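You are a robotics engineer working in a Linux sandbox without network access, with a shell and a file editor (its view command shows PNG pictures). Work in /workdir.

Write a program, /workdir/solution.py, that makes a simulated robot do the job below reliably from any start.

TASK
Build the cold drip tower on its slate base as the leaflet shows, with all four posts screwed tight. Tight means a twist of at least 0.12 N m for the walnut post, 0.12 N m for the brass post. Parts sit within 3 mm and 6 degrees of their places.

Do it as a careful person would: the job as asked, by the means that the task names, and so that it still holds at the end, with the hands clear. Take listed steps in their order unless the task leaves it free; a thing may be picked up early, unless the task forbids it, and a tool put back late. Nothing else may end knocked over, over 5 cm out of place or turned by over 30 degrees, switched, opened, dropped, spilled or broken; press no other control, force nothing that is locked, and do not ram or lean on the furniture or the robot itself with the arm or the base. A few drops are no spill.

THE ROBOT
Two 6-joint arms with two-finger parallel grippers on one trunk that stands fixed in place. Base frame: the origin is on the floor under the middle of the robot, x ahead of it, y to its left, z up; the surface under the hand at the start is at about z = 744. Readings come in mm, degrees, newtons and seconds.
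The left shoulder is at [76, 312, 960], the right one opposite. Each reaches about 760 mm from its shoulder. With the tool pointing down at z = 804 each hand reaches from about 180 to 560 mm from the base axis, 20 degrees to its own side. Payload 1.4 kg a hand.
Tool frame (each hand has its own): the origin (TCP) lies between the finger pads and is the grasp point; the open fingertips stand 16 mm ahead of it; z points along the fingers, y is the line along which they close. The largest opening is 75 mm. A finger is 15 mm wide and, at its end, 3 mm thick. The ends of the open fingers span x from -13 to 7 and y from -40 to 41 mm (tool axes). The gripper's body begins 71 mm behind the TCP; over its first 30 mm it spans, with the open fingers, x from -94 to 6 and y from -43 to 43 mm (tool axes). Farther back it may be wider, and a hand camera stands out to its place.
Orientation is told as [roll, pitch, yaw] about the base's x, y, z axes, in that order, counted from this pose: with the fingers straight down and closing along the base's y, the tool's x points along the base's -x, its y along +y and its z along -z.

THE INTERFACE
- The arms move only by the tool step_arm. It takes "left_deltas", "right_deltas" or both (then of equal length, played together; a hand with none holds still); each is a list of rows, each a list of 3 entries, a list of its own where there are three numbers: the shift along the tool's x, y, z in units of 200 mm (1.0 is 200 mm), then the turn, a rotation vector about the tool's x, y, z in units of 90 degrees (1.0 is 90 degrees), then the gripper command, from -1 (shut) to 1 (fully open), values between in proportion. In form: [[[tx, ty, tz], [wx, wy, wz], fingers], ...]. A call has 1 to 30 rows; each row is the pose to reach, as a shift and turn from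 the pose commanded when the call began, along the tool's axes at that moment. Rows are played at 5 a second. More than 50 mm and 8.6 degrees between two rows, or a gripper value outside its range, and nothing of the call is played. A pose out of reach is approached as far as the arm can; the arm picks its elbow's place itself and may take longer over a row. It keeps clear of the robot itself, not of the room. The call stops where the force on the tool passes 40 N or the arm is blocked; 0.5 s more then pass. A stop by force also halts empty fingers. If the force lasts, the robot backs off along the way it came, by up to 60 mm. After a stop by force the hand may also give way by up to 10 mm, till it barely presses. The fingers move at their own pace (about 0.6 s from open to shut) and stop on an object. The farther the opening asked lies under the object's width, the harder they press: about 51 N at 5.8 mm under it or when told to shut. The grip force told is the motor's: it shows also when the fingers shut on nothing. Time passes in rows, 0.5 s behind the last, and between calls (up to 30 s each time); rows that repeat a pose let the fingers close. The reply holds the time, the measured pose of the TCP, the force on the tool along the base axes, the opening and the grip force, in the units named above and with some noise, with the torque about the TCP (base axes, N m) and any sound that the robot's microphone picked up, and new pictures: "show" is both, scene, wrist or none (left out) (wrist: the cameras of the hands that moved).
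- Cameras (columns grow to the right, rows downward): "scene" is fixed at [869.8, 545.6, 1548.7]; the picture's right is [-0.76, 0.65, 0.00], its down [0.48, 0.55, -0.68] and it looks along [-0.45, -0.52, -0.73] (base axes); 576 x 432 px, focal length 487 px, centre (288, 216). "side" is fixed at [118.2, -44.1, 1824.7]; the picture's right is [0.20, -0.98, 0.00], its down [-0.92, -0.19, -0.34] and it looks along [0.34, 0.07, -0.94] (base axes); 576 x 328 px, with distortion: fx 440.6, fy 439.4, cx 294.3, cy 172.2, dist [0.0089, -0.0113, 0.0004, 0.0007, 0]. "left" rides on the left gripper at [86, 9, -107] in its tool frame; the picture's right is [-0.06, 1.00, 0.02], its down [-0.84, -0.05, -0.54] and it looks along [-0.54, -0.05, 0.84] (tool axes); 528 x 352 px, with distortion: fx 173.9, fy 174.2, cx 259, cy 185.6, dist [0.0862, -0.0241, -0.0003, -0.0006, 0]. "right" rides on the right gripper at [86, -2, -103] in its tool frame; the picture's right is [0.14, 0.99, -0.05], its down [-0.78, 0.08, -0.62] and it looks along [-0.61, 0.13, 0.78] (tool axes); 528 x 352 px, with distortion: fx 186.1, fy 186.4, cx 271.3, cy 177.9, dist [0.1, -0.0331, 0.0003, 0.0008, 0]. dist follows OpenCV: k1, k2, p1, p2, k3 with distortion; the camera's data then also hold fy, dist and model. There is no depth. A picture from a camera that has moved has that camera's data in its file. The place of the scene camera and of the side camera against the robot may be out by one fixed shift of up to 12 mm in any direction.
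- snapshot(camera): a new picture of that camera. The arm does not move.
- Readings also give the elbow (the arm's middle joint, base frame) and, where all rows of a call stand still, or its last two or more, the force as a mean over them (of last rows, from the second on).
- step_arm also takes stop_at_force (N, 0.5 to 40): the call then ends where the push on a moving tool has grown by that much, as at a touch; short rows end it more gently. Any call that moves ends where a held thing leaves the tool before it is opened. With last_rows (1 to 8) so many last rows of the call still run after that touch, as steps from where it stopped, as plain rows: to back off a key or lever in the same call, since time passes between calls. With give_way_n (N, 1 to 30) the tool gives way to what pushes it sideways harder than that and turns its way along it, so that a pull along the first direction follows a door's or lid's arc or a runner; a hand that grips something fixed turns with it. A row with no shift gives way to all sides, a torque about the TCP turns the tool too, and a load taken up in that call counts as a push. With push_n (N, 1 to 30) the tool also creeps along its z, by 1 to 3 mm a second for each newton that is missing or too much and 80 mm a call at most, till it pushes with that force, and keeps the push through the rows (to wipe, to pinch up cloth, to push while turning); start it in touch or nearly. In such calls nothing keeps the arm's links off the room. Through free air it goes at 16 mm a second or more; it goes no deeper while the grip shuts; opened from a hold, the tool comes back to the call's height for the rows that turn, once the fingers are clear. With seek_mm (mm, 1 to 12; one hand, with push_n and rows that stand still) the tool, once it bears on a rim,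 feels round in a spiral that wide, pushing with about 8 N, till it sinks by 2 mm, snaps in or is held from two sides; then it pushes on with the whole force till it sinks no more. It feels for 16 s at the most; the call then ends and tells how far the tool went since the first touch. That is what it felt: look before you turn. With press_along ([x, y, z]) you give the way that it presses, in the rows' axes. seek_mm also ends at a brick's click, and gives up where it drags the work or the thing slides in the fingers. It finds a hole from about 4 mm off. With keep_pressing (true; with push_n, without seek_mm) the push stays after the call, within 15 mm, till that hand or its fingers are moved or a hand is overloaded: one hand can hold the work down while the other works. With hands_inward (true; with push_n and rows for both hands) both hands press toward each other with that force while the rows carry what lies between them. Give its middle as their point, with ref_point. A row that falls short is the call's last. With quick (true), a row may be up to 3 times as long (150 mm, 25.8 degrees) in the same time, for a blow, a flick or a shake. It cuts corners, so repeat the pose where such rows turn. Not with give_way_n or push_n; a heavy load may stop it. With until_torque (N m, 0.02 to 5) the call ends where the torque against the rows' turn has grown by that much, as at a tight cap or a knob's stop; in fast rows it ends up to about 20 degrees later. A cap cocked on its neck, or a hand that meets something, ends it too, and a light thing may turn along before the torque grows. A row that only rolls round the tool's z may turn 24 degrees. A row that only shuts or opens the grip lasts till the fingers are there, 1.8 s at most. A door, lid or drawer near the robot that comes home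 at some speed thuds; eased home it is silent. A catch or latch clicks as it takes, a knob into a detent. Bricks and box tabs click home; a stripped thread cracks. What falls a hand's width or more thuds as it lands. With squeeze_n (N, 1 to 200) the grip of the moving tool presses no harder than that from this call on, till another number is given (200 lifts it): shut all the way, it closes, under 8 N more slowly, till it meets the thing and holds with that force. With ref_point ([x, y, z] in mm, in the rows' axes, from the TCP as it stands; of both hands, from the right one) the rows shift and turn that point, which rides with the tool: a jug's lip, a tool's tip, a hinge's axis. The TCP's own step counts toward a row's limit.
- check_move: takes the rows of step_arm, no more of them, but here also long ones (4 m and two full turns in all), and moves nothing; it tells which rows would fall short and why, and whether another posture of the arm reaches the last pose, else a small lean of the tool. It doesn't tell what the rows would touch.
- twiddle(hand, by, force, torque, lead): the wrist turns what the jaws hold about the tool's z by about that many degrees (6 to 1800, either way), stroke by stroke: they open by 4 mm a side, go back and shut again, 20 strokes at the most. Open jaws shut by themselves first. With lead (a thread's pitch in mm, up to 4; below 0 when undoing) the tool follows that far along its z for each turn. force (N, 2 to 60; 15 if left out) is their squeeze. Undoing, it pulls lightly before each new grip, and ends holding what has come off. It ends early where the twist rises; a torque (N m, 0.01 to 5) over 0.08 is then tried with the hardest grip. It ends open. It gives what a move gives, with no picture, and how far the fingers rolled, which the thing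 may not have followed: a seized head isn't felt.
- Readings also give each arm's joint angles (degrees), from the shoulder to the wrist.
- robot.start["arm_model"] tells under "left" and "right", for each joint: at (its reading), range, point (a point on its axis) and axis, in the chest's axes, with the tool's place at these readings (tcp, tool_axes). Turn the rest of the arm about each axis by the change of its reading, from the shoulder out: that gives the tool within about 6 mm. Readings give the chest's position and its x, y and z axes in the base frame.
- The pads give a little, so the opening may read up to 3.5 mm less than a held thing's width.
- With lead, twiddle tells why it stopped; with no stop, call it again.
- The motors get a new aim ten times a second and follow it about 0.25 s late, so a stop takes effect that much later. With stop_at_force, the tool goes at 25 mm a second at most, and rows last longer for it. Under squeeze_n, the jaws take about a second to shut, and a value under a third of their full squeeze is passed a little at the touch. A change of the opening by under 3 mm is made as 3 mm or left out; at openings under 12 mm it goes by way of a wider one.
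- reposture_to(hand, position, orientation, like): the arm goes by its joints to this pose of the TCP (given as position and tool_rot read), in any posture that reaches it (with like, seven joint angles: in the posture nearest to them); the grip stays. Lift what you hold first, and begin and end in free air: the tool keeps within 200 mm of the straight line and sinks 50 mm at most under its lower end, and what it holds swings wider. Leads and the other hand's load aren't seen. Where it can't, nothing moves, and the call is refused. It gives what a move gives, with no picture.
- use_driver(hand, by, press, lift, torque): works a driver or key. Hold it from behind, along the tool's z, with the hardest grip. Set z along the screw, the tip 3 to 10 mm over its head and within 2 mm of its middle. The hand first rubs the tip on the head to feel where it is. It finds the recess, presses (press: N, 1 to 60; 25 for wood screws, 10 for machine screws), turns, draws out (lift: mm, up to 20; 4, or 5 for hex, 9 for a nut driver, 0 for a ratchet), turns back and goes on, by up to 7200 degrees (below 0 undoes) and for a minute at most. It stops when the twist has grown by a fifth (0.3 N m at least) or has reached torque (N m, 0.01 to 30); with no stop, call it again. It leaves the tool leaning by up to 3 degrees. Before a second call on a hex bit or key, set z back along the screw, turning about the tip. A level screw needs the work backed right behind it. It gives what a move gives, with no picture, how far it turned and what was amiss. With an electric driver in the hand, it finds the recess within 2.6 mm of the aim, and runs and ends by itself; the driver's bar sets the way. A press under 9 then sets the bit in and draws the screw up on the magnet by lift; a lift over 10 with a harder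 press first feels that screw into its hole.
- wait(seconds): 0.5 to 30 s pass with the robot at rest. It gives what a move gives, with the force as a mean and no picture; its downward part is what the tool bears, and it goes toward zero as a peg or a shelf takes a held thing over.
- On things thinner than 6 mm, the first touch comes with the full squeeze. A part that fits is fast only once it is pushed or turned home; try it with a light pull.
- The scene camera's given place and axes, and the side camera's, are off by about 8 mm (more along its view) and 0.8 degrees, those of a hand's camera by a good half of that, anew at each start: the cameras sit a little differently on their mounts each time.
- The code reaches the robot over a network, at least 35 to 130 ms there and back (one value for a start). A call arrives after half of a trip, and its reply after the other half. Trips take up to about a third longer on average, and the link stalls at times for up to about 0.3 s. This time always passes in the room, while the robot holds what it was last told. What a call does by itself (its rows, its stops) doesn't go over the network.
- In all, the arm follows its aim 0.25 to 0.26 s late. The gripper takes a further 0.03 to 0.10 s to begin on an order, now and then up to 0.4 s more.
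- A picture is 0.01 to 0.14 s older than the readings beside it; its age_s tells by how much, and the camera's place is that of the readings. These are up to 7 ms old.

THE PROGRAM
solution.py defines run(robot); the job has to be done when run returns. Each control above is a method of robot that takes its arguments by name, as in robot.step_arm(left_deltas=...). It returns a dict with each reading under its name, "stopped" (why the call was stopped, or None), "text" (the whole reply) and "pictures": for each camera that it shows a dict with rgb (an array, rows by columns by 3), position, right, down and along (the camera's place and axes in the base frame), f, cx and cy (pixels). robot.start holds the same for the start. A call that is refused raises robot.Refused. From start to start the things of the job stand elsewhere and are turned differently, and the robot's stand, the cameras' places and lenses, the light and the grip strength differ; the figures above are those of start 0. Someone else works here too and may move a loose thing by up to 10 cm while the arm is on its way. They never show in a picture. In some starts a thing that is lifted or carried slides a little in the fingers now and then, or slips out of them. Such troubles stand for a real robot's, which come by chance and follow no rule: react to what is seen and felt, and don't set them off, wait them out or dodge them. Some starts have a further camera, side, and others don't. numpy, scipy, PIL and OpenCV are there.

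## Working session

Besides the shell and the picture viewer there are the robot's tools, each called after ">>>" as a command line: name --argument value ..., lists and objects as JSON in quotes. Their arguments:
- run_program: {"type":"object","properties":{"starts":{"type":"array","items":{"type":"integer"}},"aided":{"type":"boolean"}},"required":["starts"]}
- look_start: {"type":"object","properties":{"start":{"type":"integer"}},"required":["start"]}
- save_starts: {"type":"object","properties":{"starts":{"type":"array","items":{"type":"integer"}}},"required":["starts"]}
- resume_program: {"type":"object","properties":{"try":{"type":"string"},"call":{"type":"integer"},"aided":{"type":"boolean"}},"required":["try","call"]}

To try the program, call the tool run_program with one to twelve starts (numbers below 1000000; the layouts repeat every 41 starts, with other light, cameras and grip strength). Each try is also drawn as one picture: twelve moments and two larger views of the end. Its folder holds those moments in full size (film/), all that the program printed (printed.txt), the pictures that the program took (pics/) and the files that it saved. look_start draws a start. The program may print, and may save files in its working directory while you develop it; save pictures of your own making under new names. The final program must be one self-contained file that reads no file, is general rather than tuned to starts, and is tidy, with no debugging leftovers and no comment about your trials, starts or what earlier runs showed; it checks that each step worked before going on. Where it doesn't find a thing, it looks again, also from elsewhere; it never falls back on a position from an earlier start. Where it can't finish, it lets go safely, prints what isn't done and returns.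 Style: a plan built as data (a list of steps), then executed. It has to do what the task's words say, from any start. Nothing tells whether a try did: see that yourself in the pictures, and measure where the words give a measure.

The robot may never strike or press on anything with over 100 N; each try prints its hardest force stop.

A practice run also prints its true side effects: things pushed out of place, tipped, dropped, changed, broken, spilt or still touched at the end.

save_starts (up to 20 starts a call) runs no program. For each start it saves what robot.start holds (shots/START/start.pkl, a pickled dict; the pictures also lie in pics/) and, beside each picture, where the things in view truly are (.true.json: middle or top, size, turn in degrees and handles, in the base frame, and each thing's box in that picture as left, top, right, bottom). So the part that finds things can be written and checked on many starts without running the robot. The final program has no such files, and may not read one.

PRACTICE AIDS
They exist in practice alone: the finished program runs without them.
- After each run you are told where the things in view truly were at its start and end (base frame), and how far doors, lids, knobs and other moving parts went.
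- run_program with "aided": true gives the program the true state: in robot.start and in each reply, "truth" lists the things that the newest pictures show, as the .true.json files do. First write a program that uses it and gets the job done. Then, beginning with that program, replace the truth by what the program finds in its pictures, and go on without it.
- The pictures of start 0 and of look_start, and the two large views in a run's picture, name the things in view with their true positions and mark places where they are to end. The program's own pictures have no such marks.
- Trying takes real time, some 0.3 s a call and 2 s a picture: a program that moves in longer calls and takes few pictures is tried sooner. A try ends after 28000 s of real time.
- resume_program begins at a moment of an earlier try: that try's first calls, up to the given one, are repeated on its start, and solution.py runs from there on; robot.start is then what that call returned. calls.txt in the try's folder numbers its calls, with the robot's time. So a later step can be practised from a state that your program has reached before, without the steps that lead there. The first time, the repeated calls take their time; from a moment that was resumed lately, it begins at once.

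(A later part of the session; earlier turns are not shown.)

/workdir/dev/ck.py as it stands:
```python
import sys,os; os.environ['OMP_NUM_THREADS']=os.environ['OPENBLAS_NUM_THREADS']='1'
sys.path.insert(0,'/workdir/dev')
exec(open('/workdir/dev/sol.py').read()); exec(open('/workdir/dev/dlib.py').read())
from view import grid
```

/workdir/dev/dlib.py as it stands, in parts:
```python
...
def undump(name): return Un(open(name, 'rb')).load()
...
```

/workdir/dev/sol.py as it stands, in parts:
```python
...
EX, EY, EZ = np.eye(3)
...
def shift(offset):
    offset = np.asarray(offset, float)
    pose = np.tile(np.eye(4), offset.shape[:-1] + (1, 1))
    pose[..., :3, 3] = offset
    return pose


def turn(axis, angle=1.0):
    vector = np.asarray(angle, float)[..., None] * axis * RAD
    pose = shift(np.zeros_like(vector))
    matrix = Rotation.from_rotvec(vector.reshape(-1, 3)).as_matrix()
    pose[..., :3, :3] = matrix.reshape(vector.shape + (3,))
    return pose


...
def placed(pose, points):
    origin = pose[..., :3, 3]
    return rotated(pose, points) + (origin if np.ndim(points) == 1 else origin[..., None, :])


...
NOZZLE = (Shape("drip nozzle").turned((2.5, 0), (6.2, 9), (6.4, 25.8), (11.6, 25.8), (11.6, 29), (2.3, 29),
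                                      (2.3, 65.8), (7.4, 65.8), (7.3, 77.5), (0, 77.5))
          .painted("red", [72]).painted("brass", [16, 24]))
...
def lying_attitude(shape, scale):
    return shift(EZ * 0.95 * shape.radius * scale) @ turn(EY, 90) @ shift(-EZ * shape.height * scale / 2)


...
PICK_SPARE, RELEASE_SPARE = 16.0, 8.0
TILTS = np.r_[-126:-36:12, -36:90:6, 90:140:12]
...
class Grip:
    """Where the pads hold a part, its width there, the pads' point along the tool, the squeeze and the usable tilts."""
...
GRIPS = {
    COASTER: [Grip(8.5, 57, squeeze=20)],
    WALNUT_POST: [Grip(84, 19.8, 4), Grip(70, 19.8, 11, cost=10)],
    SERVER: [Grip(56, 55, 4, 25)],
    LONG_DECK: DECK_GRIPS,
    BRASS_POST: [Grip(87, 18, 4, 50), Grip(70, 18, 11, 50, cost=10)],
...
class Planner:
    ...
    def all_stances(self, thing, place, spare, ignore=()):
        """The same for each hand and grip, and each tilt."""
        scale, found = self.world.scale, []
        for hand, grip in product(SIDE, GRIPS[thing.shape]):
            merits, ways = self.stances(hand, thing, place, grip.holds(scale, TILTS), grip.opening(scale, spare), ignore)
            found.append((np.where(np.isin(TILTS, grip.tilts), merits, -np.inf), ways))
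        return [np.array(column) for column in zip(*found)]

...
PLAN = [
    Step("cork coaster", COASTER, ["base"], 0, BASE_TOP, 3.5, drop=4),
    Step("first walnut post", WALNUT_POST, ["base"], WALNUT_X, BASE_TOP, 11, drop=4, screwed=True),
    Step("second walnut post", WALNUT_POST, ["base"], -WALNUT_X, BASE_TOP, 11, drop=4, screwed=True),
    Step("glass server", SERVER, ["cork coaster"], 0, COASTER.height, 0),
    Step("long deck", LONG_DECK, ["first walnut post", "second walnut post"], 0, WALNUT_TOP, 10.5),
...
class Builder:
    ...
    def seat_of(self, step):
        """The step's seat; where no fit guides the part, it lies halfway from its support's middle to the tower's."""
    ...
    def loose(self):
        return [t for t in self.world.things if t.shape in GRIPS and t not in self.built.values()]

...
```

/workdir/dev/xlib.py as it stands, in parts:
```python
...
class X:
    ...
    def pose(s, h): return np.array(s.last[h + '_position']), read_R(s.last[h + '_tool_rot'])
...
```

View /workdir/runs/029_start341/film.png

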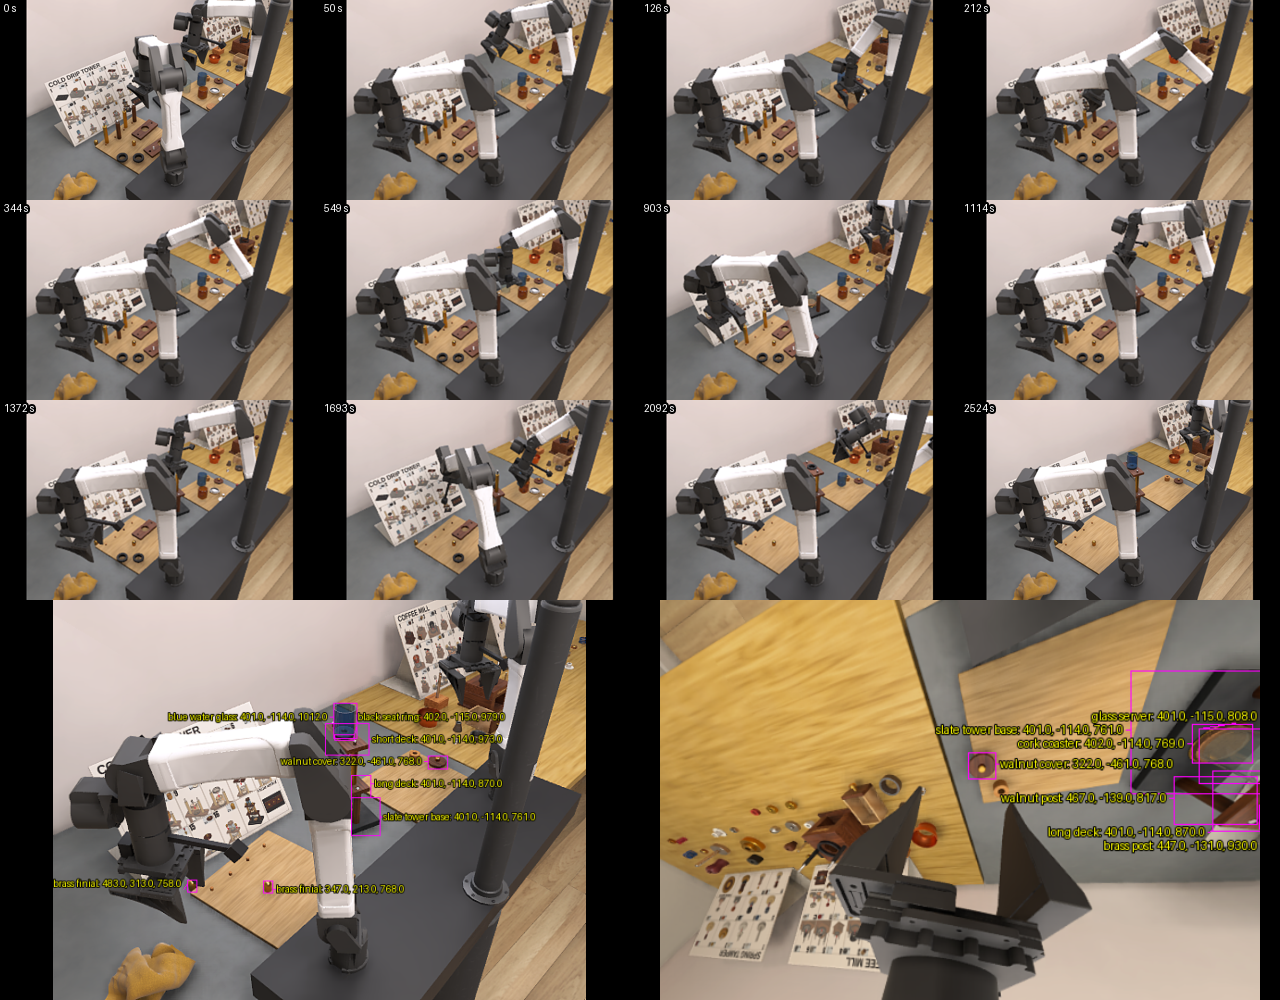

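```bash
cd /workdir; grep -l "wooden_holder=" runs/*/say.txt; ls runs | tr '\n' ' '; cd dev; cat > t91.py <<'E'
import sys
from ck import *
np.set_printoptions(linewidth=250,precision=0,suppress=True)
b=undump('../runs/029_start341/c1581.pkl')
step=[s for s in PLAN if s.name not in b.built][0]
seat=b.seat_of(step)
t=[t for t in b.loose() if t.shape is NOZZLE][0]
print(lying_attitude(NOZZLE,b.world.scale))
GRIPS[NOZZLE].append(Grip(17,12.6,cost=10))
t.pose=shift(np.array([290,0,b.world.base.pose[2,3]]))@turn(EZ,-18)@lying_attitude(NOZZLE,b.world.scale)
print(t.pose*100, placed(t.pose,EZ*38))
picks,_=b.planner.all_stances(t,None,PICK_SPARE)
places,_=b.planner.all_stances(t,seat,RELEASE_SPARE)
print(TILTS*1.)
for p,q in zip(picks,places):
    print('pick',p); print('plac',q)
E
python3 t91.py
```

```text
runs/016_start52/say.txt
runs/020_start101/say.txt
runs/020_start103/say.txt
runs/020_start108/say.txt
runs/020_start69/say.txt
runs/020_start85/say.txt
runs/020_start98/say.txt
runs/021_start100/say.txt
runs/021_start115/say.txt
runs/021_start116/say.txt
runs/021_start117/say.txt
runs/021_start125/say.txt
runs/021_start164/say.txt
runs/021_start90/say.txt
runs/021_start97/say.txt
runs/021_start99/say.txt
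runs/023_start124/say.txt
runs/023_start127/say.txt
runs/023_start128/say.txt
runs/023_start129/say.txt
runs/023_start131/say.txt
runs/023_start134/say.txt
runs/023_start139/say.txt
runs/023_start147/say.txt
runs/023_start154/say.txt
runs/023_start205/say.txt
runs/024_start171/say.txt
runs/024_start177/say.txt
runs/024_start189/say.txt
runs/024_start191/say.txt
runs/024_start196/say.txt
runs/024_start200/say.txt
runs/024_start204/say.txt
runs/025_start214/say.txt
runs/025_start215/say.txt
runs/025_start228/say.txt
runs/025_start243/say.txt
runs/026_start250/say.txt
runs/026_start255/say.txt
runs/026_start256/say.txt
runs/026_start260/say.txt
runs/026_start266/say.txt
runs/026_start269/say.txt
runs/026_start276/say.txt
runs/026_start283/say.txt
runs/026_start284/say.txt
runs/026_start285/say.txt
runs/027_start287/say.txt
runs/027_start289/say.txt
runs/027_start299/say.txt
runs/027_start306/say.txt
runs/027_start309/say.txt
runs/027_start317/say.txt
runs/027_start318/say.txt
runs/027_start322/say.txt
runs/027_start324/say.txt
runs/028_start328/say.txt
runs/028_start331/say.txt
runs/028_start333/say.txt
runs/028_start339/say.txt
runs/028_start345/say.txt
runs/028_start347/say.txt
runs/028_start352/say.txt
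runs/028_start359/say.txt
runs/028_start361/say.txt
runs/028_start368/say.txt
runs/029_start330/say.txt
runs/029_start334/say.txt
runs/029_start335/say.txt
runs/029_start336/say.txt
runs/029_start341/say.txt
runs/029_start343/say.txt
runs/029_start356/say.txt
runs/029_start360/say.txt
runs/029_start363/say.txt
runs/029_start386/say.txt
004_start82 005_start1 005_start14 005_start4 006_start1 007_start1 008_start1 009_start82 010_start41 010_start43 010_start47 010_start49 010_start52 010_start56 010_start58 010_start69 010_start72 010_start74 010_start76 010_start81 011_start43 011_start47 011_start81 012_start81 013_start81 014_start81 015_start81 016_start43 016_start52 016_start69 016_start81 018_start1 018_start10 018_start11 018_start12 018_start2 018_start3 018_start4 018_start5 018_start6 018_start7 018_start8 018_start9 019_start3 020_start101 020_start103 020_start104 020_start108 020_start43 020_start52 020_start69 020_start81 020_start85 020_start87 020_start94 020_start98 021_start100 021_start113 021_start115 021_start116 021_start117 021_start125 021_start164 021_start90 021_start97 021_start99 022_start115 023_start124 023_start127 023_start128 023_start129 023_start131 023_start134 023_start139 023_start147 023_start154 023_start205 024_start168 024_start171 024_start173 024_start177 024_start189 024_start191 024_start193 024_start196 024_start200 024_start204 025_start209 025_start214 025_start215 025_start219 025_start225 025_start228 025_start235 025_start242 025_start243 025_start244 026_start250 026_start255 026_start256 026_start260 026_start266 026_start269 026_start276 026_start283 026_start284 026_start285 027_start287 027_start289 027_start299 027_start304 027_start306 027_start309 027_start317 027_start318 027_start322 027_start324 028_start328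 028_start331 028_start333 028_start339 028_start345 028_start347 028_start352 028_start359 028_start361 028_start368 029_start330 029_start334 029_start335 029_start336 029_start341 029_start343 029_start356 029_start360 029_start363 029_start386 off [[  0.   0.   1. -38.]
 [  0.   1.   0.   0.]
 [ -1.   0.   0.  11.]
 [  0.   0.   0.   1.]]
[[    0.    31.    95. 25430.]
 [   -0.    95.   -31.  1160.]
 [ -100.     0.     0. 75691.]
 [    0.     0.     0.   100.]] [290.  -0. 757.]
[-126. -114. -102.  -90.  -78.  -66.  -54.  -42.  -36.  -30.  -24.  -18.  -12.   -6.    0.    6.   12.   18.   24.   30.   36.   42.   48.   54.   60.   66.   72.   78.   84.   90.  102.  114.  126.  138.]
pick [-inf -inf -inf -inf -inf -inf -inf -inf -inf -inf -inf -inf -inf -inf -inf -inf -inf -inf -inf -inf -inf -inf -inf -inf -inf -inf -30. -16. -10. -10.  -5.  -9. -inf -inf]
plac [-inf -inf -inf -inf -inf -inf -inf -inf -inf -inf -inf -inf -inf -inf -inf -inf -inf -inf -inf -inf -inf -inf  -6.  -7.  -8. -11. -13. -24. -80. -inf -inf -inf -inf -inf]
pick [-inf -inf -inf -inf -inf -inf -inf -inf -inf -inf -inf -inf -inf -inf -inf -inf -inf -inf -inf -inf -inf -inf -inf -inf -inf -inf -15. -10.  -8.  -9.  -5. -11. -inf -inf]
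plac [-inf -inf -inf -inf -inf -inf -inf -inf -inf -inf -inf -inf -inf -inf -inf -inf -inf -inf -inf -inf -inf -inf  -7.  -9. -10. -13. -28. -inf -inf -inf -inf -inf -inf -inf]
pick [-inf -inf -inf -inf -inf -inf -inf -inf -inf -inf -inf -inf -inf -inf -inf -inf -inf -inf -inf -inf -inf -inf -inf -inf -20.  -9.  -7.  -8.  -7.  -6. -inf -inf -inf -inf]
plac [-inf -inf -inf -inf -inf -inf -inf -inf -inf -inf -inf -inf -inf -inf -inf -inf -inf -inf -inf -inf -inf -inf -inf -inf -inf -inf -inf -inf -inf -inf -inf -inf -inf -inf]
pick [-inf  -6.  -7.  -9. -13. -inf -inf -inf -inf -inf -inf -inf -inf -inf -inf -inf -inf -inf -inf -inf -inf -inf -inf -inf -inf -inf -inf -30. -15.  -9.  -7. -15. -inf -inf]
plac [-inf -inf -inf -inf -inf -inf -inf -inf -inf -inf -inf -inf -inf -inf -inf -inf -inf -inf -inf  -7.  -7.  -5.  -6.  -8.  -8. -11. -14. -25. -80. -inf -inf -inf -inf -inf]
pick [-inf  -8.  -7.  -7. -14. -inf -inf -inf -inf -inf -inf -inf -inf -inf -inf -inf -inf -inf -inf -inf -inf -inf -inf -inf -inf -inf -inf -18. -11.  -9.  -5. -25. -inf -inf]
plac [-inf -inf -inf -inf -inf -inf -inf -inf -inf -inf -inf -inf -inf -inf -inf -inf -inf -inf -inf  -7.  -8.  -6.  -7. -10. -10. -15. -28. -inf -inf -inf -inf -inf -inf -inf]
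pick [-inf -inf -inf  -9.  -8. -15. -inf -inf -inf -inf -inf -inf -inf -inf -inf -inf -inf -inf -inf -inf -inf -inf -inf -inf -inf -22. -16. -16. -11.  -7. -inf -inf -inf -inf]
plac [-inf -inf -inf -inf -inf -inf -inf -inf -inf -inf -inf -inf -inf -inf -inf -inf -inf -inf -inf -inf -inf -inf -inf -inf -inf -inf -inf -inf -inf -inf -inf -inf -inf -inf]
```

```bash
cd /workdir/dev; sed -i 's/np.array(\[290,0,/np.array([326,-12,/' t91.py; python3 t91.py | grep -v plac; cd ..; grep -n -E "drip_nozzle=.*wooden_holder=|wooden_holder=" runs/02[0-9]*/say.txt | grep "obs rl" | head; grep -h "wooden_holder=" runs/029_start341/say.txt | cut -c1-300
```

```text
[[  0.   0.   1. -38.]
 [  0.   1.   0.   0.]
 [ -1.   0.   0.  11.]
 [  0.   0.   0.   1.]]
[[    0.    31.    95. 29030.]
 [   -0.    95.   -31.   -40.]
 [ -100.     0.     0. 75691.]
 [    0.     0.     0.   100.]] [326. -12. 757.]
[-126. -114. -102.  -90.  -78.  -66.  -54.  -42.  -36.  -30.  -24.  -18.  -12.   -6.    0.    6.   12.   18.   24.   30.   36.   42.   48.   54.   60.   66.   72.   78.   84.   90.  102.  114.  126.  138.]
pick [-inf -inf -inf -inf -inf -inf -inf -inf -inf -inf -inf -inf -inf -inf -inf -inf -inf -inf -inf -inf -inf -inf -inf -inf -inf -inf -inf -inf -inf -inf -inf -inf -inf -inf]
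pick [-inf -inf -inf -inf -inf -inf -inf -inf -inf -inf -inf -inf -inf -inf -inf -inf -inf -inf -inf -inf -inf -inf -inf -inf -inf -inf -inf -inf -inf -inf -inf -inf -inf -inf]
pick [-inf -inf -inf -inf -inf -inf -inf -inf -inf -inf -inf -inf -inf -inf -inf -inf -inf -inf -inf -inf -inf -inf -inf -inf -inf -18.  -8.  -8.  -7.  -6.  -5. -inf -inf -inf]
pick [-inf -inf -inf -inf -inf -inf -inf -inf -inf -inf -inf -inf -inf -inf -inf -inf -inf -inf -inf -inf -inf -inf -inf -inf -inf -inf -inf -inf -inf -inf -inf -inf -inf -inf]
pick [-inf -inf -inf -inf -inf -inf -inf -inf -inf -inf -inf -inf -inf -inf -inf -inf -inf -inf -inf -inf -inf -inf -inf -inf -inf -inf -inf -inf -inf -inf -inf -inf -inf -inf]
pick [-inf -15.  -7.  -6. -11. -inf -inf -inf -inf -inf -inf -inf -inf -inf -inf -inf -inf -inf -inf -inf -inf -inf -inf -inf -inf -inf -21. -16. -10.  -7.  -6. -inf -inf -inf]
runs/021_start117/say.txt:119:[206 286s]  obs rl walnut_post=0.84 slate_base=0.77 | board=0.84 board=0.71 walnut_cover=0.84 wooden_holder=0.77 cork_coaster=0.89 upd [ 0.8  0.1 -2.   0.4 -0.6  1.4] s 0.93
runs/021_start117/say.txt:121:[210 291s]  obs rl walnut_post=0.83 slate_base=0.80 | board=0.84 board=0.76 walnut_cover=0.85 wooden_holder=0.81 cork_coaster=0.89 upd [-0.   0.1 -0.3 -0.1  0.   0. ] s 0.93
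runs/021_start117/say.txt:123:[214 295s]  obs rl walnut_post=0.84 slate_base=0.81 | board=0.83 board=0.74 walnut_cover=0.85 wooden_holder=0.83 cork_coaster=0.88 upd [ 0.2  0.  -0.1 -0.  -0.   0. ] s 0.93
runs/021_start117/say.txt:126:[218 302s]  obs rl walnut_post=0.85 slate_base=0.82 | board=0.82 board=0.75 walnut_cover=0.86 wooden_holder=0.84 cork_coaster=0.86 upd [ 0.   0.1 -0.2 -0.1  0.1  0. ] s 0.93
runs/021_start117/say.txt:129:[224 306s]  obs rl walnut_post=0.85 | slate_base=0.86 board=0.82 board=0.79 walnut_cover=0.84 wooden_holder=0.83 cork_coaster=0.87 upd [-0.1 -0.7  2.3  0.1 -0.1  0. ] s 0.93
runs/021_start117/say.txt:470:[876 1199s]  obs rl brass_post=0.81 long_deck=0.90 | slate_base=0.79 board=0.89 board=0.90 walnut_post=0.90 walnut_post=0.93 walnut_cover=0.89 wooden_holder=0.87 cork_coaster=0.81 glass_server=0.62 upd [ 0.3  0.3 -0.3 -0.2 -0.5  0.1] s 0.93
runs/021_start117/say.txt:472:[880 1203s]  obs rl brass_post=0.81 long_deck=0.88 | slate_base=0.79 board=0.87 board=0.89 walnut_post=0.95 walnut_post=0.95 walnut_cover=0.89 wooden_holder=0.85 cork_coaster=0.80 glass_server=0.66 upd [ 0.2  0.1 -0.  -0.   0.2  0. ] s 0.93
runs/021_start117/say.txt:474:[884 1207s]  obs rl brass_post=0.82 long_deck=0.84 | slate_base=0.78 board=0.89 board=0.88 walnut_post=0.95 walnut_post=0.97 walnut_cover=0.84 wooden_holder=0.85 cork_coaster=0.78 glass_server=0.65 upd [-0.4  0.1  0.  -0.1  0.1  0.1] s 0.93
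runs/021_start117/say.txt:477:[888 1212s]  obs rl brass_post=0.83 long_deck=0.86 | slate_base=0.79 board=0.89 board=0.89 walnut_post=0.94 walnut_post=0.93 walnut_cover=0.89 wooden_holder=0.85 cork_coaster=0.81 glass_server=0.65 upd [-0.   0.  -0.  -0.  -0.1  0. ] s 0.93
runs/021_start117/say.txt:479:[892 1219s]  obs rl brass_post=0.84 long_deck=0.86 | slate_base=0.79 board=0.87 board=0.87 walnut_post=0.96 walnut_post=0.98 walnut_cover=0.87 wooden_holder=0.85 cork_coaster=0.77 glass_server=0.65 upd [-0.6  0.   0.2  0.  -0.8  0. ] s 0.93
[1315 1871s]  obs r drip_spreader=0.81 | board=0.88 blue_glass=0.63 walnut_cover=1.00 wooden_holder=0.92 upd [ 0.9  0.3  0.3 -0.1  0.1  0.2] s 0.969
[1320 1876s]  obs r drip_spreader=0.70 | board=0.89 blue_glass=0.67 drip_nozzle=0.72 walnut_cover=0.87 wooden_holder=0.94 upd [ 0.3  0.3 -0.2 -0.1  0.   0.2] s 0.969
[1325 1882s]  obs r drip_spreader=0.77 | board=0.90 blue_glass=0.65 drip_nozzle=0.70 walnut_cover=0.78 wooden_holder=0.93 upd [-0.1  0.2 -0.1 -0.2  0.1  0.3] s 0.969
[1336 1898s]  obs r drip_spreader=0.86 | board=0.89 blue_glass=0.60 drip_nozzle=0.49 walnut_cover=0.85 wooden_holder=0.95 upd [ 0.5  0.3  0.3 -0.5  0.3  0.2] s 0.969
[1485 2103s]  obs r blue_glass=0.69 | slate_base=0.73 board=0.35 walnut_cover=0.91 wooden_holder=0.93 upd [ 0.3 -1.3  0.1  0.  -0.   0. ] s 0.969
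[1490 2110s]  obs r blue_glass=0.67 | slate_base=0.66 board=0.40 walnut_cover=0.80 wooden_holder=0.94 upd [ 0.3 -0.   0.   0.   0.  -0.1] s 0.969
[1529 2160s]  obs r blue_glass=0.66 | slate_base=0.75 board=0.38 wooden_holder=0.79 upd [-0.7  0.9  0.4 -0.   0.1 -0. ] s 0.969
[1534 2167s]  obs r blue_glass=0.69 | slate_base=0.80 board=0.35 walnut_cover=0.82 wooden_holder=0.70 upd [-0.1 -1.1  0.3 -0.  -0.   0. ] s 0.969
[1539 2173s]  obs r blue_glass=0.67 | board=0.37 walnut_cover=0.77 wooden_holder=0.69 upd [ 0.2 -0.2 -0.1  0.   0.  -0. ] s 0.969
[1548 2184s]  obs r blue_glass=0.69 | board=0.43 walnut_cover=0.81 wooden_holder=0.70 upd [ 0.7  0.4 -0.9 -0.1  1.2  0.1] s 0.969
```

```bash
cd /workdir; cat dev/dlib.py | head -80; cat dev/evt.py; ls dev/*.py | tr '\n' ' '; grep -n -A8 "^def tool_pose" src/*.py
```

```text
import pickle, time, traceback, os, glob
np.set_printoptions(precision=2, suppress=True, linewidth=200)
class Tap:
    def __init__(s, robot):
        s.r = robot; s.start = robot.start; s.Refused = robot.Refused; s.n = 0; s.log = []; s.t = robot.start['time']; s.truth = robot.start.get('truth')
    def __getattr__(s, name):
        f = getattr(s.r, name)
        def call(**kw):
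            o = f(**kw); s.n += 1; s.t = o.get('time', s.t); s.truth = o.get('truth') or s.truth
            s.log.append((name, kw, {k: v for k, v in o.items() if k != 'pictures'}))
            if name == 'check_move' and 'short' in o['text']: say('SHORT', o['text'][:160])
            return o
        return call
SHAPES = {s.name: s for s in list(globals().values()) if isinstance(s, Shape)}
class Pk(pickle.Pickler):
    def persistent_id(s, o):
        if isinstance(o, Shape): return 'S' + o.name
        if isinstance(o, Tap): return 'T'
        if isinstance(o, type) and o.__module__ == Shape.__module__ and globals().get(o.__name__) is o: return 'C' + o.__name__
class Un(pickle.Unpickler):
    def persistent_load(s, k): return SHAPES[k[1:]] if k[0] == 'S' else globals()[k[1:]] if k[0] == 'C' else TAP
TAP = None
def dump(o, name):
    with open(name, 'wb') as f: Pk(f).dump(o)
def undump(name): return Un(open(name, 'rb')).load()
def say(*a): TAP and print(f'[{TAP.n} {TAP.t:.0f}s]', *[round(float(x), 3) if isinstance(x, (float, np.floating)) else x for x in a], file=open('say.txt', 'a'), flush=True)
def overlay(S, name):
    views = list({id(s.view): s.view for l in S.values() for s in l}.values())
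    for v in views:
        im = cv2.resize(v.rgb, None, fx=3, fy=3, interpolation=cv2.INTER_CUBIC)
        for l in S.values():
            for s in l:
                if s.view is v:
                    for p, q in zip(s.pixels + s.normals * s.moved[:, None], s._matches(s.moved, .8).max(1)):
                        cv2.circle(im, tuple(np.rint((p + .5) * 3 - .5).astype(int).tolist()), 1, (0, 255, 0) if q > .3 else (255, 0, 255), -1)
        cv2.imwrite(f'{name}{v.hand[0]}.jpg', im[::-1, ::-1, ::-1], [1, 80])
LAST = {}
def nm(t): return t.shape.name.replace(' ', '_')
def hook(owner, name, after=None, before=None):
    old = globals()[name] if owner is None else getattr(owner, name)
    def new(*a, **k):
        memo = before(*a, **k) if before else None
        r = old(*a, **k)
        if after: after(r, memo, *a, **k)
        return r
    if owner is None: globals()[name] = new
    else: setattr(owner, name, new)
hook(None, 'shown_shares', before=lambda S, *a, **k: LAST.update(S=S))
def _obs(r, m, W, hands, wanted):
    overlay(LAST['S'], f'o{TAP.n:04d}')
    say(' obs', ''.join(h[0] for h in hands), ' '.join(f'{nm(t)}={r.get(t, -1):.2f}' for t in wanted), '|', ' '.join(f'{nm(t)}={v:.2f}' for t, v in r.items() if t not in wanted), 'upd', twist_between(m, wanted[0].pose).round(1), 's', W.world.scale)
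hook(Watcher, 'observe', _obs, lambda W, hands, wanted: wanted[0].pose)
def _mis(r, m, b, t, seat):
    R = b.world.goal(seat); p = inverse(R) @ b.world.pose_of(t, b.arms.postures); key = (TAP.n, round(r[0], 2))
    if r[0] < 30 and LAST.get('m') != key: say('  MISFIT', nm(t), 'held' if t.holder else 'free', rotated(R, p[:3, 3]).round(1), 'askew', round(r[2], 1), 'entry', round(seat.entry, 1))
    LAST['m'] = key
hook(Builder, 'misfit', _mis)
hook(Arms, 'settle', lambda r, m, A, h, pose, learning=0: say(' settle', h[0], twist_between(pose, A.tool(h)).round(1), 'miss', A.droops[h]))
for _n in ('lower', 'feel'): hook(Arms, _n, lambda r, m, A, h, pose, gap, depth, c=0, _n=_n: say('', _n, h[0], round(depth, 1), c, twist_between(raised(pose, -depth), A.tool(h)).round(1), A.postures[h].opening))
hook(Watcher, 'gauge', lambda r, m, W, t: (overlay(LAST['S'], f'o{TAP.n:04d}'), say('GAUGE', t.pose[:3, 3], t.parent.pose[:3, 3], [(s.view.hand[0], f'{s.support:.2f}', round(90 - np.degrees(np.arccos(unit(s.view.eye - W.middle(t))[2])))) for s in LAST['S'][t]])))
hook(Watcher, 'examine', before=lambda W, t: say('EXAMINE', nm(t)))
hook(Arms, 'grip', lambda r, m, A, h, o, **k: say(' grip', h[0], o, k, '->', r, A.reply[h + '_finger_force']) if o == 0 else 0)
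hook(Arms, 'follow', lambda r, m, A, h, poses: say(' follow', h[0], len(poses), twist_between(poses[-1], A.tool(h)).round(1), 'tz', A.reply[h + '_torque'][2]))
hook(Arms, 'travel', lambda r, m, A, h, c: say(' travel', h[0], len(c), A.tool(h)[:3, 3].round(), twist_between(forward(A.world.stands[h], c[-1]), A.tool(h)).round(1)))
hook(Planner, 'grasp', lambda g, m, P, t, seat, sp=None: sp is not None and say(' plan', nm(t), P.world.pose_of(t)[:3, 3].round(), 'lean', round(lean(P.world.pose_of(t))), g.hand, 'tilt', round(heading(-g.way[0][2, [2, 0]])), 'grip', GRIPS[t.shape].index(g.grip), 'merit', round(g.merit, 1), 'RELAY' * (g.seat is not seat)))
hook(Planner, 'clearing', lambda g, m, P, t, N: g and say('ASIDE', nm(g.thing), g.hand, P.world.goal(g.seat)[:3, 3].round(), g.merit))
hook(Planner, 'sweep', lambda r, m, *a: say(' sweep', r[0], len(r[1]) * 8 - 8, 180 - lean(r[1][0])))
hook(Watcher, 'seek', lambda r, m, W, sh, where=None: say('SEEK', [s.name for s in sh], where, '->', [(nm(t), t.pose[:3, 3].round(), round(lean(t.pose))) for t in W.world.things if t not in m]), lambda W, *a: list(W.world.things))
hook(Builder, 'recover', before=lambda b, f: say('FAILED', f[-1], 'in', '>'.join(x.name for x in traceback.extract_tb(f[-1].__traceback__) if x.name != 'new')))
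hook(Builder, 'carry_out', lambda r, m, b, s: say('DONE', s.name, round(TAP.t - m), 's'), lambda b, s: (checkpoint(b, s), say('STEP', s.name), TAP.t)[2])
hook(None, 'tell_ends', lambda r, m, w, V, t: say('ENDS', nm(t), [round(abs(unit(v.eye - m[:3, 3]) @ m[:3, 2]), 2) for v in V], 'same' if m[:3, 2] @ t.pose[:3, 2] > 0 else 'FLIPPED'), lambda w, V, t: t.pose)
hook(Builder, 'set_down', before=lambda b: say('SETDOWN'))
def save_all():
    pickle.dump(TAP.log, open('calls.pkl', 'wb')); pickle.dump(TAP.start, open('start.pkl', 'wb'))
    if 'EV' in globals(): pickle.dump(EV, open('events.pkl', 'wb'))
def key_of(o): return '_'.join(str(round(x / 4)) for x in o['left_position'] + o['right_position'])
def checkpoint(b, step):
    b.next = PLAN.index(step); dump(b, f'c{TAP.n:04d}.pkl'); o = b.arms.reply
    print(TAP.n, TAP.t, *o['left_position'], *o['right_position'], file=open('index.txt', 'a'))
def boot(robot):
EV = []; DEPTH = [0]
def tid(t): return t and t.slot.start
def top(owner, name, make):
    old = globals()[name] if owner is None else getattr(owner, name)
    def new(*a, **k):
        DEPTH[0] += 1
        try: r = old(*a, **k)
        finally: DEPTH[0] -= 1
        if not DEPTH[0]: EV.append((name, TAP.n, make(r, *a, **k)))
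        return r
    if owner is None: globals()[name] = new
    else: setattr(owner, name, new)
hook(None, 'posture_of', lambda r, m, h, o, c, *a: setattr(r, 'raw', (TAP.n if TAP else 0, r.joints, r.opening, c)))
hook(Arms, 'look', lambda v, m, *a: setattr(v, 'raw', (v.hand, sum(n == 'snapshot' for n, _, _ in TAP.log) - 1, {h: p.raw for h, p in v.postures.items()})))
def _things(w): return [(tid(t), t.shape.name, t.pose, t.holder, tid(t.parent), t.seat is not None) for t in w.things]
top(None, 'survey', lambda r, w, V, sh: ([v.raw for v in V], _things(w)))
top(None, 'track', lambda r, w, V, th, wanted, least: ([v.raw for v in V], [tid(t) for t in th], [tid(t) for t in wanted], least, {tid(t): s for t, s in r.items()}, _things(w), TAP.truth))
top(None, 'find_parts', lambda r, f, sh, where=None: ([v.raw for v in f.views], [s.name for s in sh], where, _things(f.world)))
top(None, 'find_base_again', lambda r, f: ([v.raw for v in f.views],))
top(None, 'tell_ends', lambda r, w, V, t: ([v.raw for v in V], tid(t)))
top(World, 'reset', lambda r, w, t, pose, spread, axes=np.eye(4), holder=None, parent=None: (tid(t), pose, spread, axes, holder, tid(parent)))
top(World, 'loosen', lambda r, w, slot, spread, axes=np.eye(4): (slot.start, spread, axes))
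dev/a3.py dev/boxpnp.py dev/build.py dev/cache.py dev/cachef.py dev/calls.py dev/ck.py dev/crop.py dev/dlib.py dev/e1.py dev/e2.py dev/e3.py dev/e4.py dev/e5.py dev/ep.py dev/epv.py dev/epz.py dev/est.py dev/evt.py dev/fake.py dev/fitfinger.py dev/fitk.py dev/fs.py dev/fv.py dev/lim.py dev/mont.py dev/off.py dev/ov.py dev/plot.py dev/rec.py dev/rect.py dev/sba.py dev/sol.py dev/sub.py dev/sv.py dev/t1.py dev/t10.py dev/t11.py dev/t12.py dev/t13.py dev/t14.py dev/t15.py dev/t16.py dev/t17.py dev/t18.py dev/t19.py dev/t2.py dev/t20.py dev/t21.py dev/t22.py dev/t23.py dev/t24.py dev/t25.py dev/t26.py dev/t27.py dev/t28.py dev/t29.py dev/t3.py dev/t30.py dev/t31.py dev/t32.py dev/t33.py dev/t34.py dev/t35.py dev/t36.py dev/t37.py dev/t38.py dev/t39.py dev/t4.py dev/t40.py dev/t41.py dev/t42.py dev/t43.py dev/t44.py dev/t45.py dev/t46.py dev/t47.py dev/t48.py dev/t5.py dev/t50.py dev/t51.py dev/t52.py dev/t53.py dev/t54.py dev/t55.py dev/t56.py dev/t57.py dev/t58.py dev/t59.py dev/t6.py dev/t60.py dev/t61.py dev/t62.py dev/t63.py dev/t64.py dev/t65.py dev/t66.py dev/t67.py dev/t68.py dev/t69.py dev/t7.py dev/t70.py dev/t71.py dev/t72.py dev/t73.py dev/t74.py dev/t75.py dev/t76.py dev/t77.py dev/t78.py dev/t8.py dev/t80.py dev/t81.py dev/t82.py dev/t83.py dev/t84.py dev/t85.py dev/t9.py dev/t90.py dev/t91.py dev/tq.py dev/tr.py dev/tru.py dev/view.py dev/x1.py dev/x2.py dev/x3.py dev/x4.py dev/x5.py dev/xlib.py src/e_motion.py:23:def tool_pose(place, azimuth, tilt):
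src/e_motion.py-24-    """The tool at a place, with its fingers tilted from straight down toward the azimuth."""
src/e_motion.py-25-    return shift(place) @ turn(EZ, azimuth) @ turn(EY, 180 - np.asarray(tilt))
src/e_motion.py-26-
src/e_motion.py-27-
src/e_motion.py-28-def line_between(start, end, count):
src/e_motion.py-29-    return twisted(start, np.outer(np.arange(1, count + 1) / count, twist_between(start, end)))
src/e_motion.py-30-
src/e_motion.py-31-
```

```bash
cd /workdir; sed -n '80,140p' dev/dlib.py; cat src/e_motion.py; python3 dev/t72.py 'blue glass' 'blue water glass' 'short deck' '029*'; python3 dev/t72.py 'walnut cover' 'walnut cover' 'blue water glass' '02[89]*'
```

```text
def boot(robot):
    global TAP
    TAP = Tap(robot); o = robot.start
    if o['time'] > 1:
        for f in sorted(glob.glob('/workdir/runs/*/index.txt'))[::-1]:
            for row in np.loadtxt(f, ndmin=2):
                if abs(row[1] - o['time']) < 35 and norm(row[2:] - (o['left_position'] + o['right_position'])) < 2:
                    TAP.n = int(row[0]); say('resumed', f); return undump(f'{f[:-9]}c{TAP.n:04d}.pkl')
    b = Builder(TAP); b.begin(); b.next = 0; say('scale', b.world.scale, len(b.world.things)); return b
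def main(b):
    try:
        for step in PLAN[b.next:LIMIT]: b.carry_out(step)
    except Failed as f: print('STOPPED', step.name, f); say('STOPPED', f)
    b.finish()
LIMIT = 99
def run(robot):
    t0 = time.time()
    try: main(boot(robot))
    except Exception: traceback.print_exc(limit=-3, file=__import__('sys').stdout); say('CRASH', traceback.format_exc())
    say('END real', round(time.time() - t0), 'cpu', round(time.process_time())); save_all()
# ------------------------------------------------------------------ motion

# Of each joint: degrees of friction, bare and per N m of load, of give per N m, and of droop.
BARE_FRICTION = np.array([0.39, 0.35, 0.3, 0.7, 0.84, 0.9])
LOAD_FRICTION = np.array([0, 0.11, 0.11, 0.3, 0.6, 0])
SOFTNESS = np.array([0.7, 0.7, 0.7, 2.9, 5.7, 5.7])
DROOP = np.array([0, 0.25, 0.22, 0, 0, 0])
SHAKE_SIGNS = np.array([1, 1, -1, 1, -1, 1])
MOST_ROWS = 30


def friction(joints):
    """By how much each joint's command has to lead before the joint moves."""
    return BARE_FRICTION + LOAD_FRICTION * np.abs(gravity_torques(joints))


def bearing(joints, loads):
    """What the commands need more to bear straight down with these loads, told in mm of the arm's give."""
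    rise = jacobian(link_frames(np.eye(4), joints))[2]
    return -np.outer(loads, SOFTNESS * rise / (SOFTNESS @ rise ** 2))


def tool_pose(place, azimuth, tilt):
    """The tool at a place, with its fingers tilted from straight down toward the azimuth."""
    return shift(place) @ turn(EZ, azimuth) @ turn(EY, 180 - np.asarray(tilt))


def line_between(start, end, count):
    return twisted(start, np.outer(np.arange(1, count + 1) / count, twist_between(start, end)))


def row_sizes(poses):
    """Each step between the poses, as a share of what one row may do."""
    steps = inverse(poses[:-1]) @ poses[1:]
    return np.maximum(norm(steps[:, :3, 3]) / 50, Rotation.from_matrix(steps[:, :3, :3]).magnitude() / RAD / 8.6)


class Arms:
    """Moves the soft, sticky arms to true poses, and takes their cameras' pictures."""

    def __init__(self, robot, world):
        self.robot, self.world = robot, world
        self.commands = {hand: read_joints(hand, robot.start) for hand in SIDE}
        self.openings = dict.fromkeys(SIDE, FULL_OPENING)
        self.droops = dict.fromkeys(SIDE, DROOP)
        self.postures = {hand: posture_of(hand, robot.start, self.commands[hand]) for hand in SIDE}
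        self.reply, self.views, self.adrift = robot.start, {}, set()

    def joints(self, hand):
        return self.world.true_joints(hand, self.postures[hand])

    def tool(self, hand):
        return self.world.tool(hand, self.postures[hand])

    def offsets(self, hand):
        """How much the true joint angles exceed the readings."""
        return self.world.offsets(hand, self.postures[hand].joints, self.postures[hand].terms)

    def readings_for(self, hand, joints):
        """What the joints read when they truly stand at these angles."""
        return joints - [self.world.offsets(hand, near, error_terms(near, near)) for near in joints - self.offsets(hand)]

    def readings_at(self, hand, poses):
        return self.readings_for(hand, backward(self.world.stands[hand], poses))

    def _note(self, reply):
        self.reply = reply
        self.postures = {hand: posture_of(hand, reply, self.commands[hand]) for hand in SIDE}

    def _resume(self, hand):
        """After a stop the arms' commands are unknown; set one anew to where its arm is."""
        joints = self.postures[hand].joints
        with suppress(self.robot.Refused):
            reply = self.robot.reposture_to(hand=hand, position=self.reply[hand + "_position"],
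                                            orientation=self.reply[hand + "_tool_rot"], like=self.reply[hand + "_joint angles"])
            self.commands[hand] = joints
            self._note(reply)
            self.adrift.remove(hand)

    def _rows(self, hand, commands, openings):
        """The rows for joint commands; those that are just out of reach are drawn toward the last one."""
        commands, fingers = commands.copy(), np.clip(2 * openings / FULL_OPENING - 1, -1, 1).tolist()
        for _ in range(4):
            moves = inverse(forward(STANDS[hand], self.commands[hand])) @ forward(STANDS[hand], commands)
            twists = [twist_between(np.eye(4), move) for move in moves]
            rows = {hand + "_deltas": [[(twist[:3] / 200).tolist(), (twist[3:] / 90).tolist(), value]
                                       for twist, value in zip(twists, fingers)]}
            short = re.search(r"fall short: row (\d[\d, ]*)", self.robot.check_move(**rows)["text"])
            if not short:
                return rows
            numbers = [int(number) - 1 for number in re.findall(r"\d+", short[1])]
            commands[numbers] += np.clip(commands[-1] - commands[numbers], -0.6, 0.6)
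        raise Failed(f"a move of the {hand} arm is out of reach")

    def move(self, hand, commands, opening=None, **options):
        """Send joint commands as rows; a new opening is ordered from the second row on."""
        opening = self.openings[hand] if opening is None else opening
        for side in sorted(self.adrift):
            self._resume(side)
        way = np.array([self.commands[hand], *commands])
        counts = (row_sizes(forward(STANDS[hand], way)) / 0.9).astype(int)
        commands = np.concatenate([np.linspace(a, b, count + 2)[1:] for a, b, count in zip(way, way[1:], counts)])
        for first in range(0, len(commands), MOST_ROWS):
            part = commands[first:first + MOST_ROWS]
            try:
                rows = self._rows(hand, part, np.r_[self.openings[hand], np.full(len(part) - 1, opening)])
                reply = self.robot.step_arm(**rows, **options)
            except self.robot.Refused as refusal:
                raise Failed(f"a move of the {hand} arm was refused: {refusal}") from refusal
            stopped = reply["stopped"] or ("out of reach" if "out of reach" in reply["text"] else None)
            self.commands[hand], self.openings[hand] = part[-1], opening
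            if stopped:
                self.commands, self.adrift = {side: read_joints(side, reply) for side in SIDE}, set(SIDE)
            self._note(reply)
            if stopped:
                raise Failed(f"the {hand} arm was stopped: {stopped}")

    def _leading(self, hand, joints):
        """Commands that run ahead of a way through true joint angles by the joints' friction."""
        anchor, pull, commands = self.postures[hand].joints, np.zeros(6), []
        for reading in self.readings_for(hand, joints):
            moving = np.abs(reading - anchor) > 0.05
            pull, anchor = np.where(moving, np.sign(reading - anchor), pull), np.where(moving, reading, anchor)
            commands.append(reading + pull * friction(reading) - self.droops[hand])
        return commands

    def travel(self, hand, corners, pace=0.62):
        """Go through true joint angles, easing in and out."""
        corners = [self.joints(hand), *corners]
        way = np.concatenate([np.linspace(a, b, 40) for a, b in zip(corners, corners[1:])])
        gone = np.r_[0, np.cumsum(row_sizes(forward(STANDS[hand], way)) + 1e-6)]
        count = int(gone[-1] / pace) + 3
        speeds = np.minimum(np.minimum(np.arange(count), np.arange(count)[::-1]) + 1, 3)
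        marks = np.cumsum(speeds) / speeds.sum() * gone[-1]
        commands = self._leading(hand, np.transpose([np.interp(marks, gone, column) for column in way.T]))
        self.move(hand, commands + commands[-1:])

    def follow(self, hand, poses):
        commands = self._leading(hand, backward(self.world.stands[hand], poses))
        self.move(hand, commands + commands[-1:])

    def glide(self, hand, *poses, step=8.0):
        """Go along straight lines through true poses."""
        way = [self.tool(hand)]
        for pose in poses:
            twist = twist_between(way[-1], pose)
            way.extend(line_between(way[-1], pose, int(max(norm(twist[:3]) / step, norm(twist[3:]) / min(step, 7))) + 1))
        self.follow(hand, np.array(way[1:]))

    def _shake(self, hand, goals, sizes):
        """Go through joint readings with a shake that frees the joints from their friction; returns the miss."""
        shake = np.outer(sizes * np.resize((1, 1, -1, -1), len(sizes)), SHAKE_SIGNS * friction(goals[-1]))
        self.move(hand, goals - self.droops[hand] + shake)
        return self.postures[hand].joints - goals[-1]

    def settle(self, hand, pose, learning=0.0):
        """Come to rest on a nearby pose; in free air the miss tells how the arm droops."""
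        miss = self._shake(hand, self.readings_at(hand, pose[None]), np.r_[np.linspace(2, 0.8, 16), 0])
        self.droops[hand] = self.droops[hand] + learning * np.clip(miss, -2 * learning, 2 * learning)

    def lower(self, hand, pose, gap, depth, load=0.0):
        """Sink slowly from `gap` above a pose to `depth` below it; returns the load that the arm then bears down with."""
        count = min(MOST_ROWS - 9, int(gap + depth + load / 2) + 1)
        heights = np.interp(np.arange(count + 9), (-1, count), (gap, -depth))
        goals = self.readings_at(hand, raised(pose, heights))
        self._shake(hand, goals + bearing(goals[0], np.interp(np.arange(count + 9), (-1, 4), (0, load))),
                    np.r_[np.full(count, 1.6), np.linspace(1.5, 0.8, 8), 0])
        return load + depth + (self.tool(hand) - pose)[2, 3]

    def feel(self, hand, pose, gap, depth, radius):
        """The same, but at the pose the hand feels round in a circle with a light load."""
        rows = np.arange(MOST_ROWS)
        heights = np.interp(rows, (-1, 4, 19, 23), (gap, -1.5, -1.5, -depth))
        circle = turn(EZ, 52 * rows)[:, :3, 0] * np.interp(rows, (5, 12, 19, 22), (0, radius, radius, 0))[:, None]
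        goals = self.readings_at(hand, shift(circle) @ raised(pose, heights))
        self._shake(hand, goals + bearing(goals[5], np.interp(rows, (4, 7, 19, 23), (0, 5, 5, 0))),
                    np.interp(rows, (21, 28, 29), (1.6, 0.8, 0)))

    def grip(self, hand, opening, **options):
        """Let the arm rest where it is and move the fingers; returns the opening that they reach."""
        self.move(hand, [self.postures[hand].joints - self.droops[hand]] * 3, opening, **options)
        return self.postures[hand].opening

    def look(self, hand):
        picture = self.robot.snapshot(camera=hand)["pictures"][hand]
        self.views[hand] = view = View(hand, picture, dict(self.postures))
        self.world.aim(view)
        return view
0hover             10 [-0.01  0.25 -0.11  0.18  0.26  0.7   0.    0.    0.  ] [0.37 0.45 0.43 0.69 0.52 0.88]
1felt              10 [ -0.39   0.07  -0.72  -0.15  -0.18   0.28  -0.32  -0.15 -14.43] [0.5  0.31 0.66 0.48 0.7  0.63]
2lowered           10 [ -0.23   0.19  -0.28  -0.13  -0.26   0.38  -0.66  -0.15 -19.86] [0.48 0.43 0.55 0.77 0.77 0.7 ]
3opened            10 [ -0.31   0.14  -0.36  -0.07  -0.3    0.43  -0.64  -0.22 -19.78] [0.5  0.48 0.53 0.7  0.75 0.75]
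4done              10 [ -0.31   0.14  -0.36  -0.07  -0.3    0.43 -25.33  -8.4   19.5 ] [0.5  0.48 0.53 0.7  0.75 0.75]
5drip nozzle       9 [ -0.35   0.15  -0.75   0.05  -1.06   0.17 -47.95  18.23  13.58] [0.52 0.5  0.6  0.71 0.86 0.94]
6walnut cover      9 [ -0.25   0.21  -0.84  -0.08  -1.24   0.2  -74.11  -8.17  46.2 ] [0.49 0.45 0.62 0.68 0.78 0.78]
7first finial      9 [ -0.1    0.21  -0.74  -0.13  -1.24   0.2  -40.7  -28.55 -20.99] [0.44 0.3  0.43 0.69 0.78 0.78]
8second finial     9 [  -0.19    0.15   -0.74   -0.13   -1.24    0.2  -103.63    9.99   -8.49] [0.49 0.37 0.43 0.69 0.78 0.78]
0hover             19 [-1.26  0.6  -0.9   0.38 -1.8   0.47  0.    0.    0.  ] [0.83 0.99 0.55 0.56 0.87 1.04]
1felt              19 [ -1.37   0.5   -0.87   0.33  -1.12   0.68   0.47   0.25 -11.45] [0.71 0.79 0.61 0.53 1.11 0.95]
2lowered           19 [ -1.37   0.5   -0.87   0.33  -1.12   0.68   0.47   0.25 -11.45] [0.71 0.79 0.61 0.53 1.11 0.95]
3opened            19 [ -1.41   0.46  -0.88   0.25  -1.35   0.59   0.45   0.16 -11.38] [0.73 0.82 0.57 0.51 0.82 0.83]
4done              19 [ -1.41   0.46  -0.88   0.25  -1.35   0.59 -54.32  -8.3   20.98] [0.73 0.82 0.57 0.51 0.82 0.83]
5first finial      19 [ -1.39   0.45  -0.84   0.22  -1.39   0.54 -32.3  -58.51 -56.92] [0.78 0.83 0.5  0.52 0.83 0.99]
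6second finial     19 [  -1.39    0.45   -0.84    0.22   -1.29    0.5  -111.8   -20.46  -38.77] [0.78 0.83 0.5  0.52 0.78 1.03]
```

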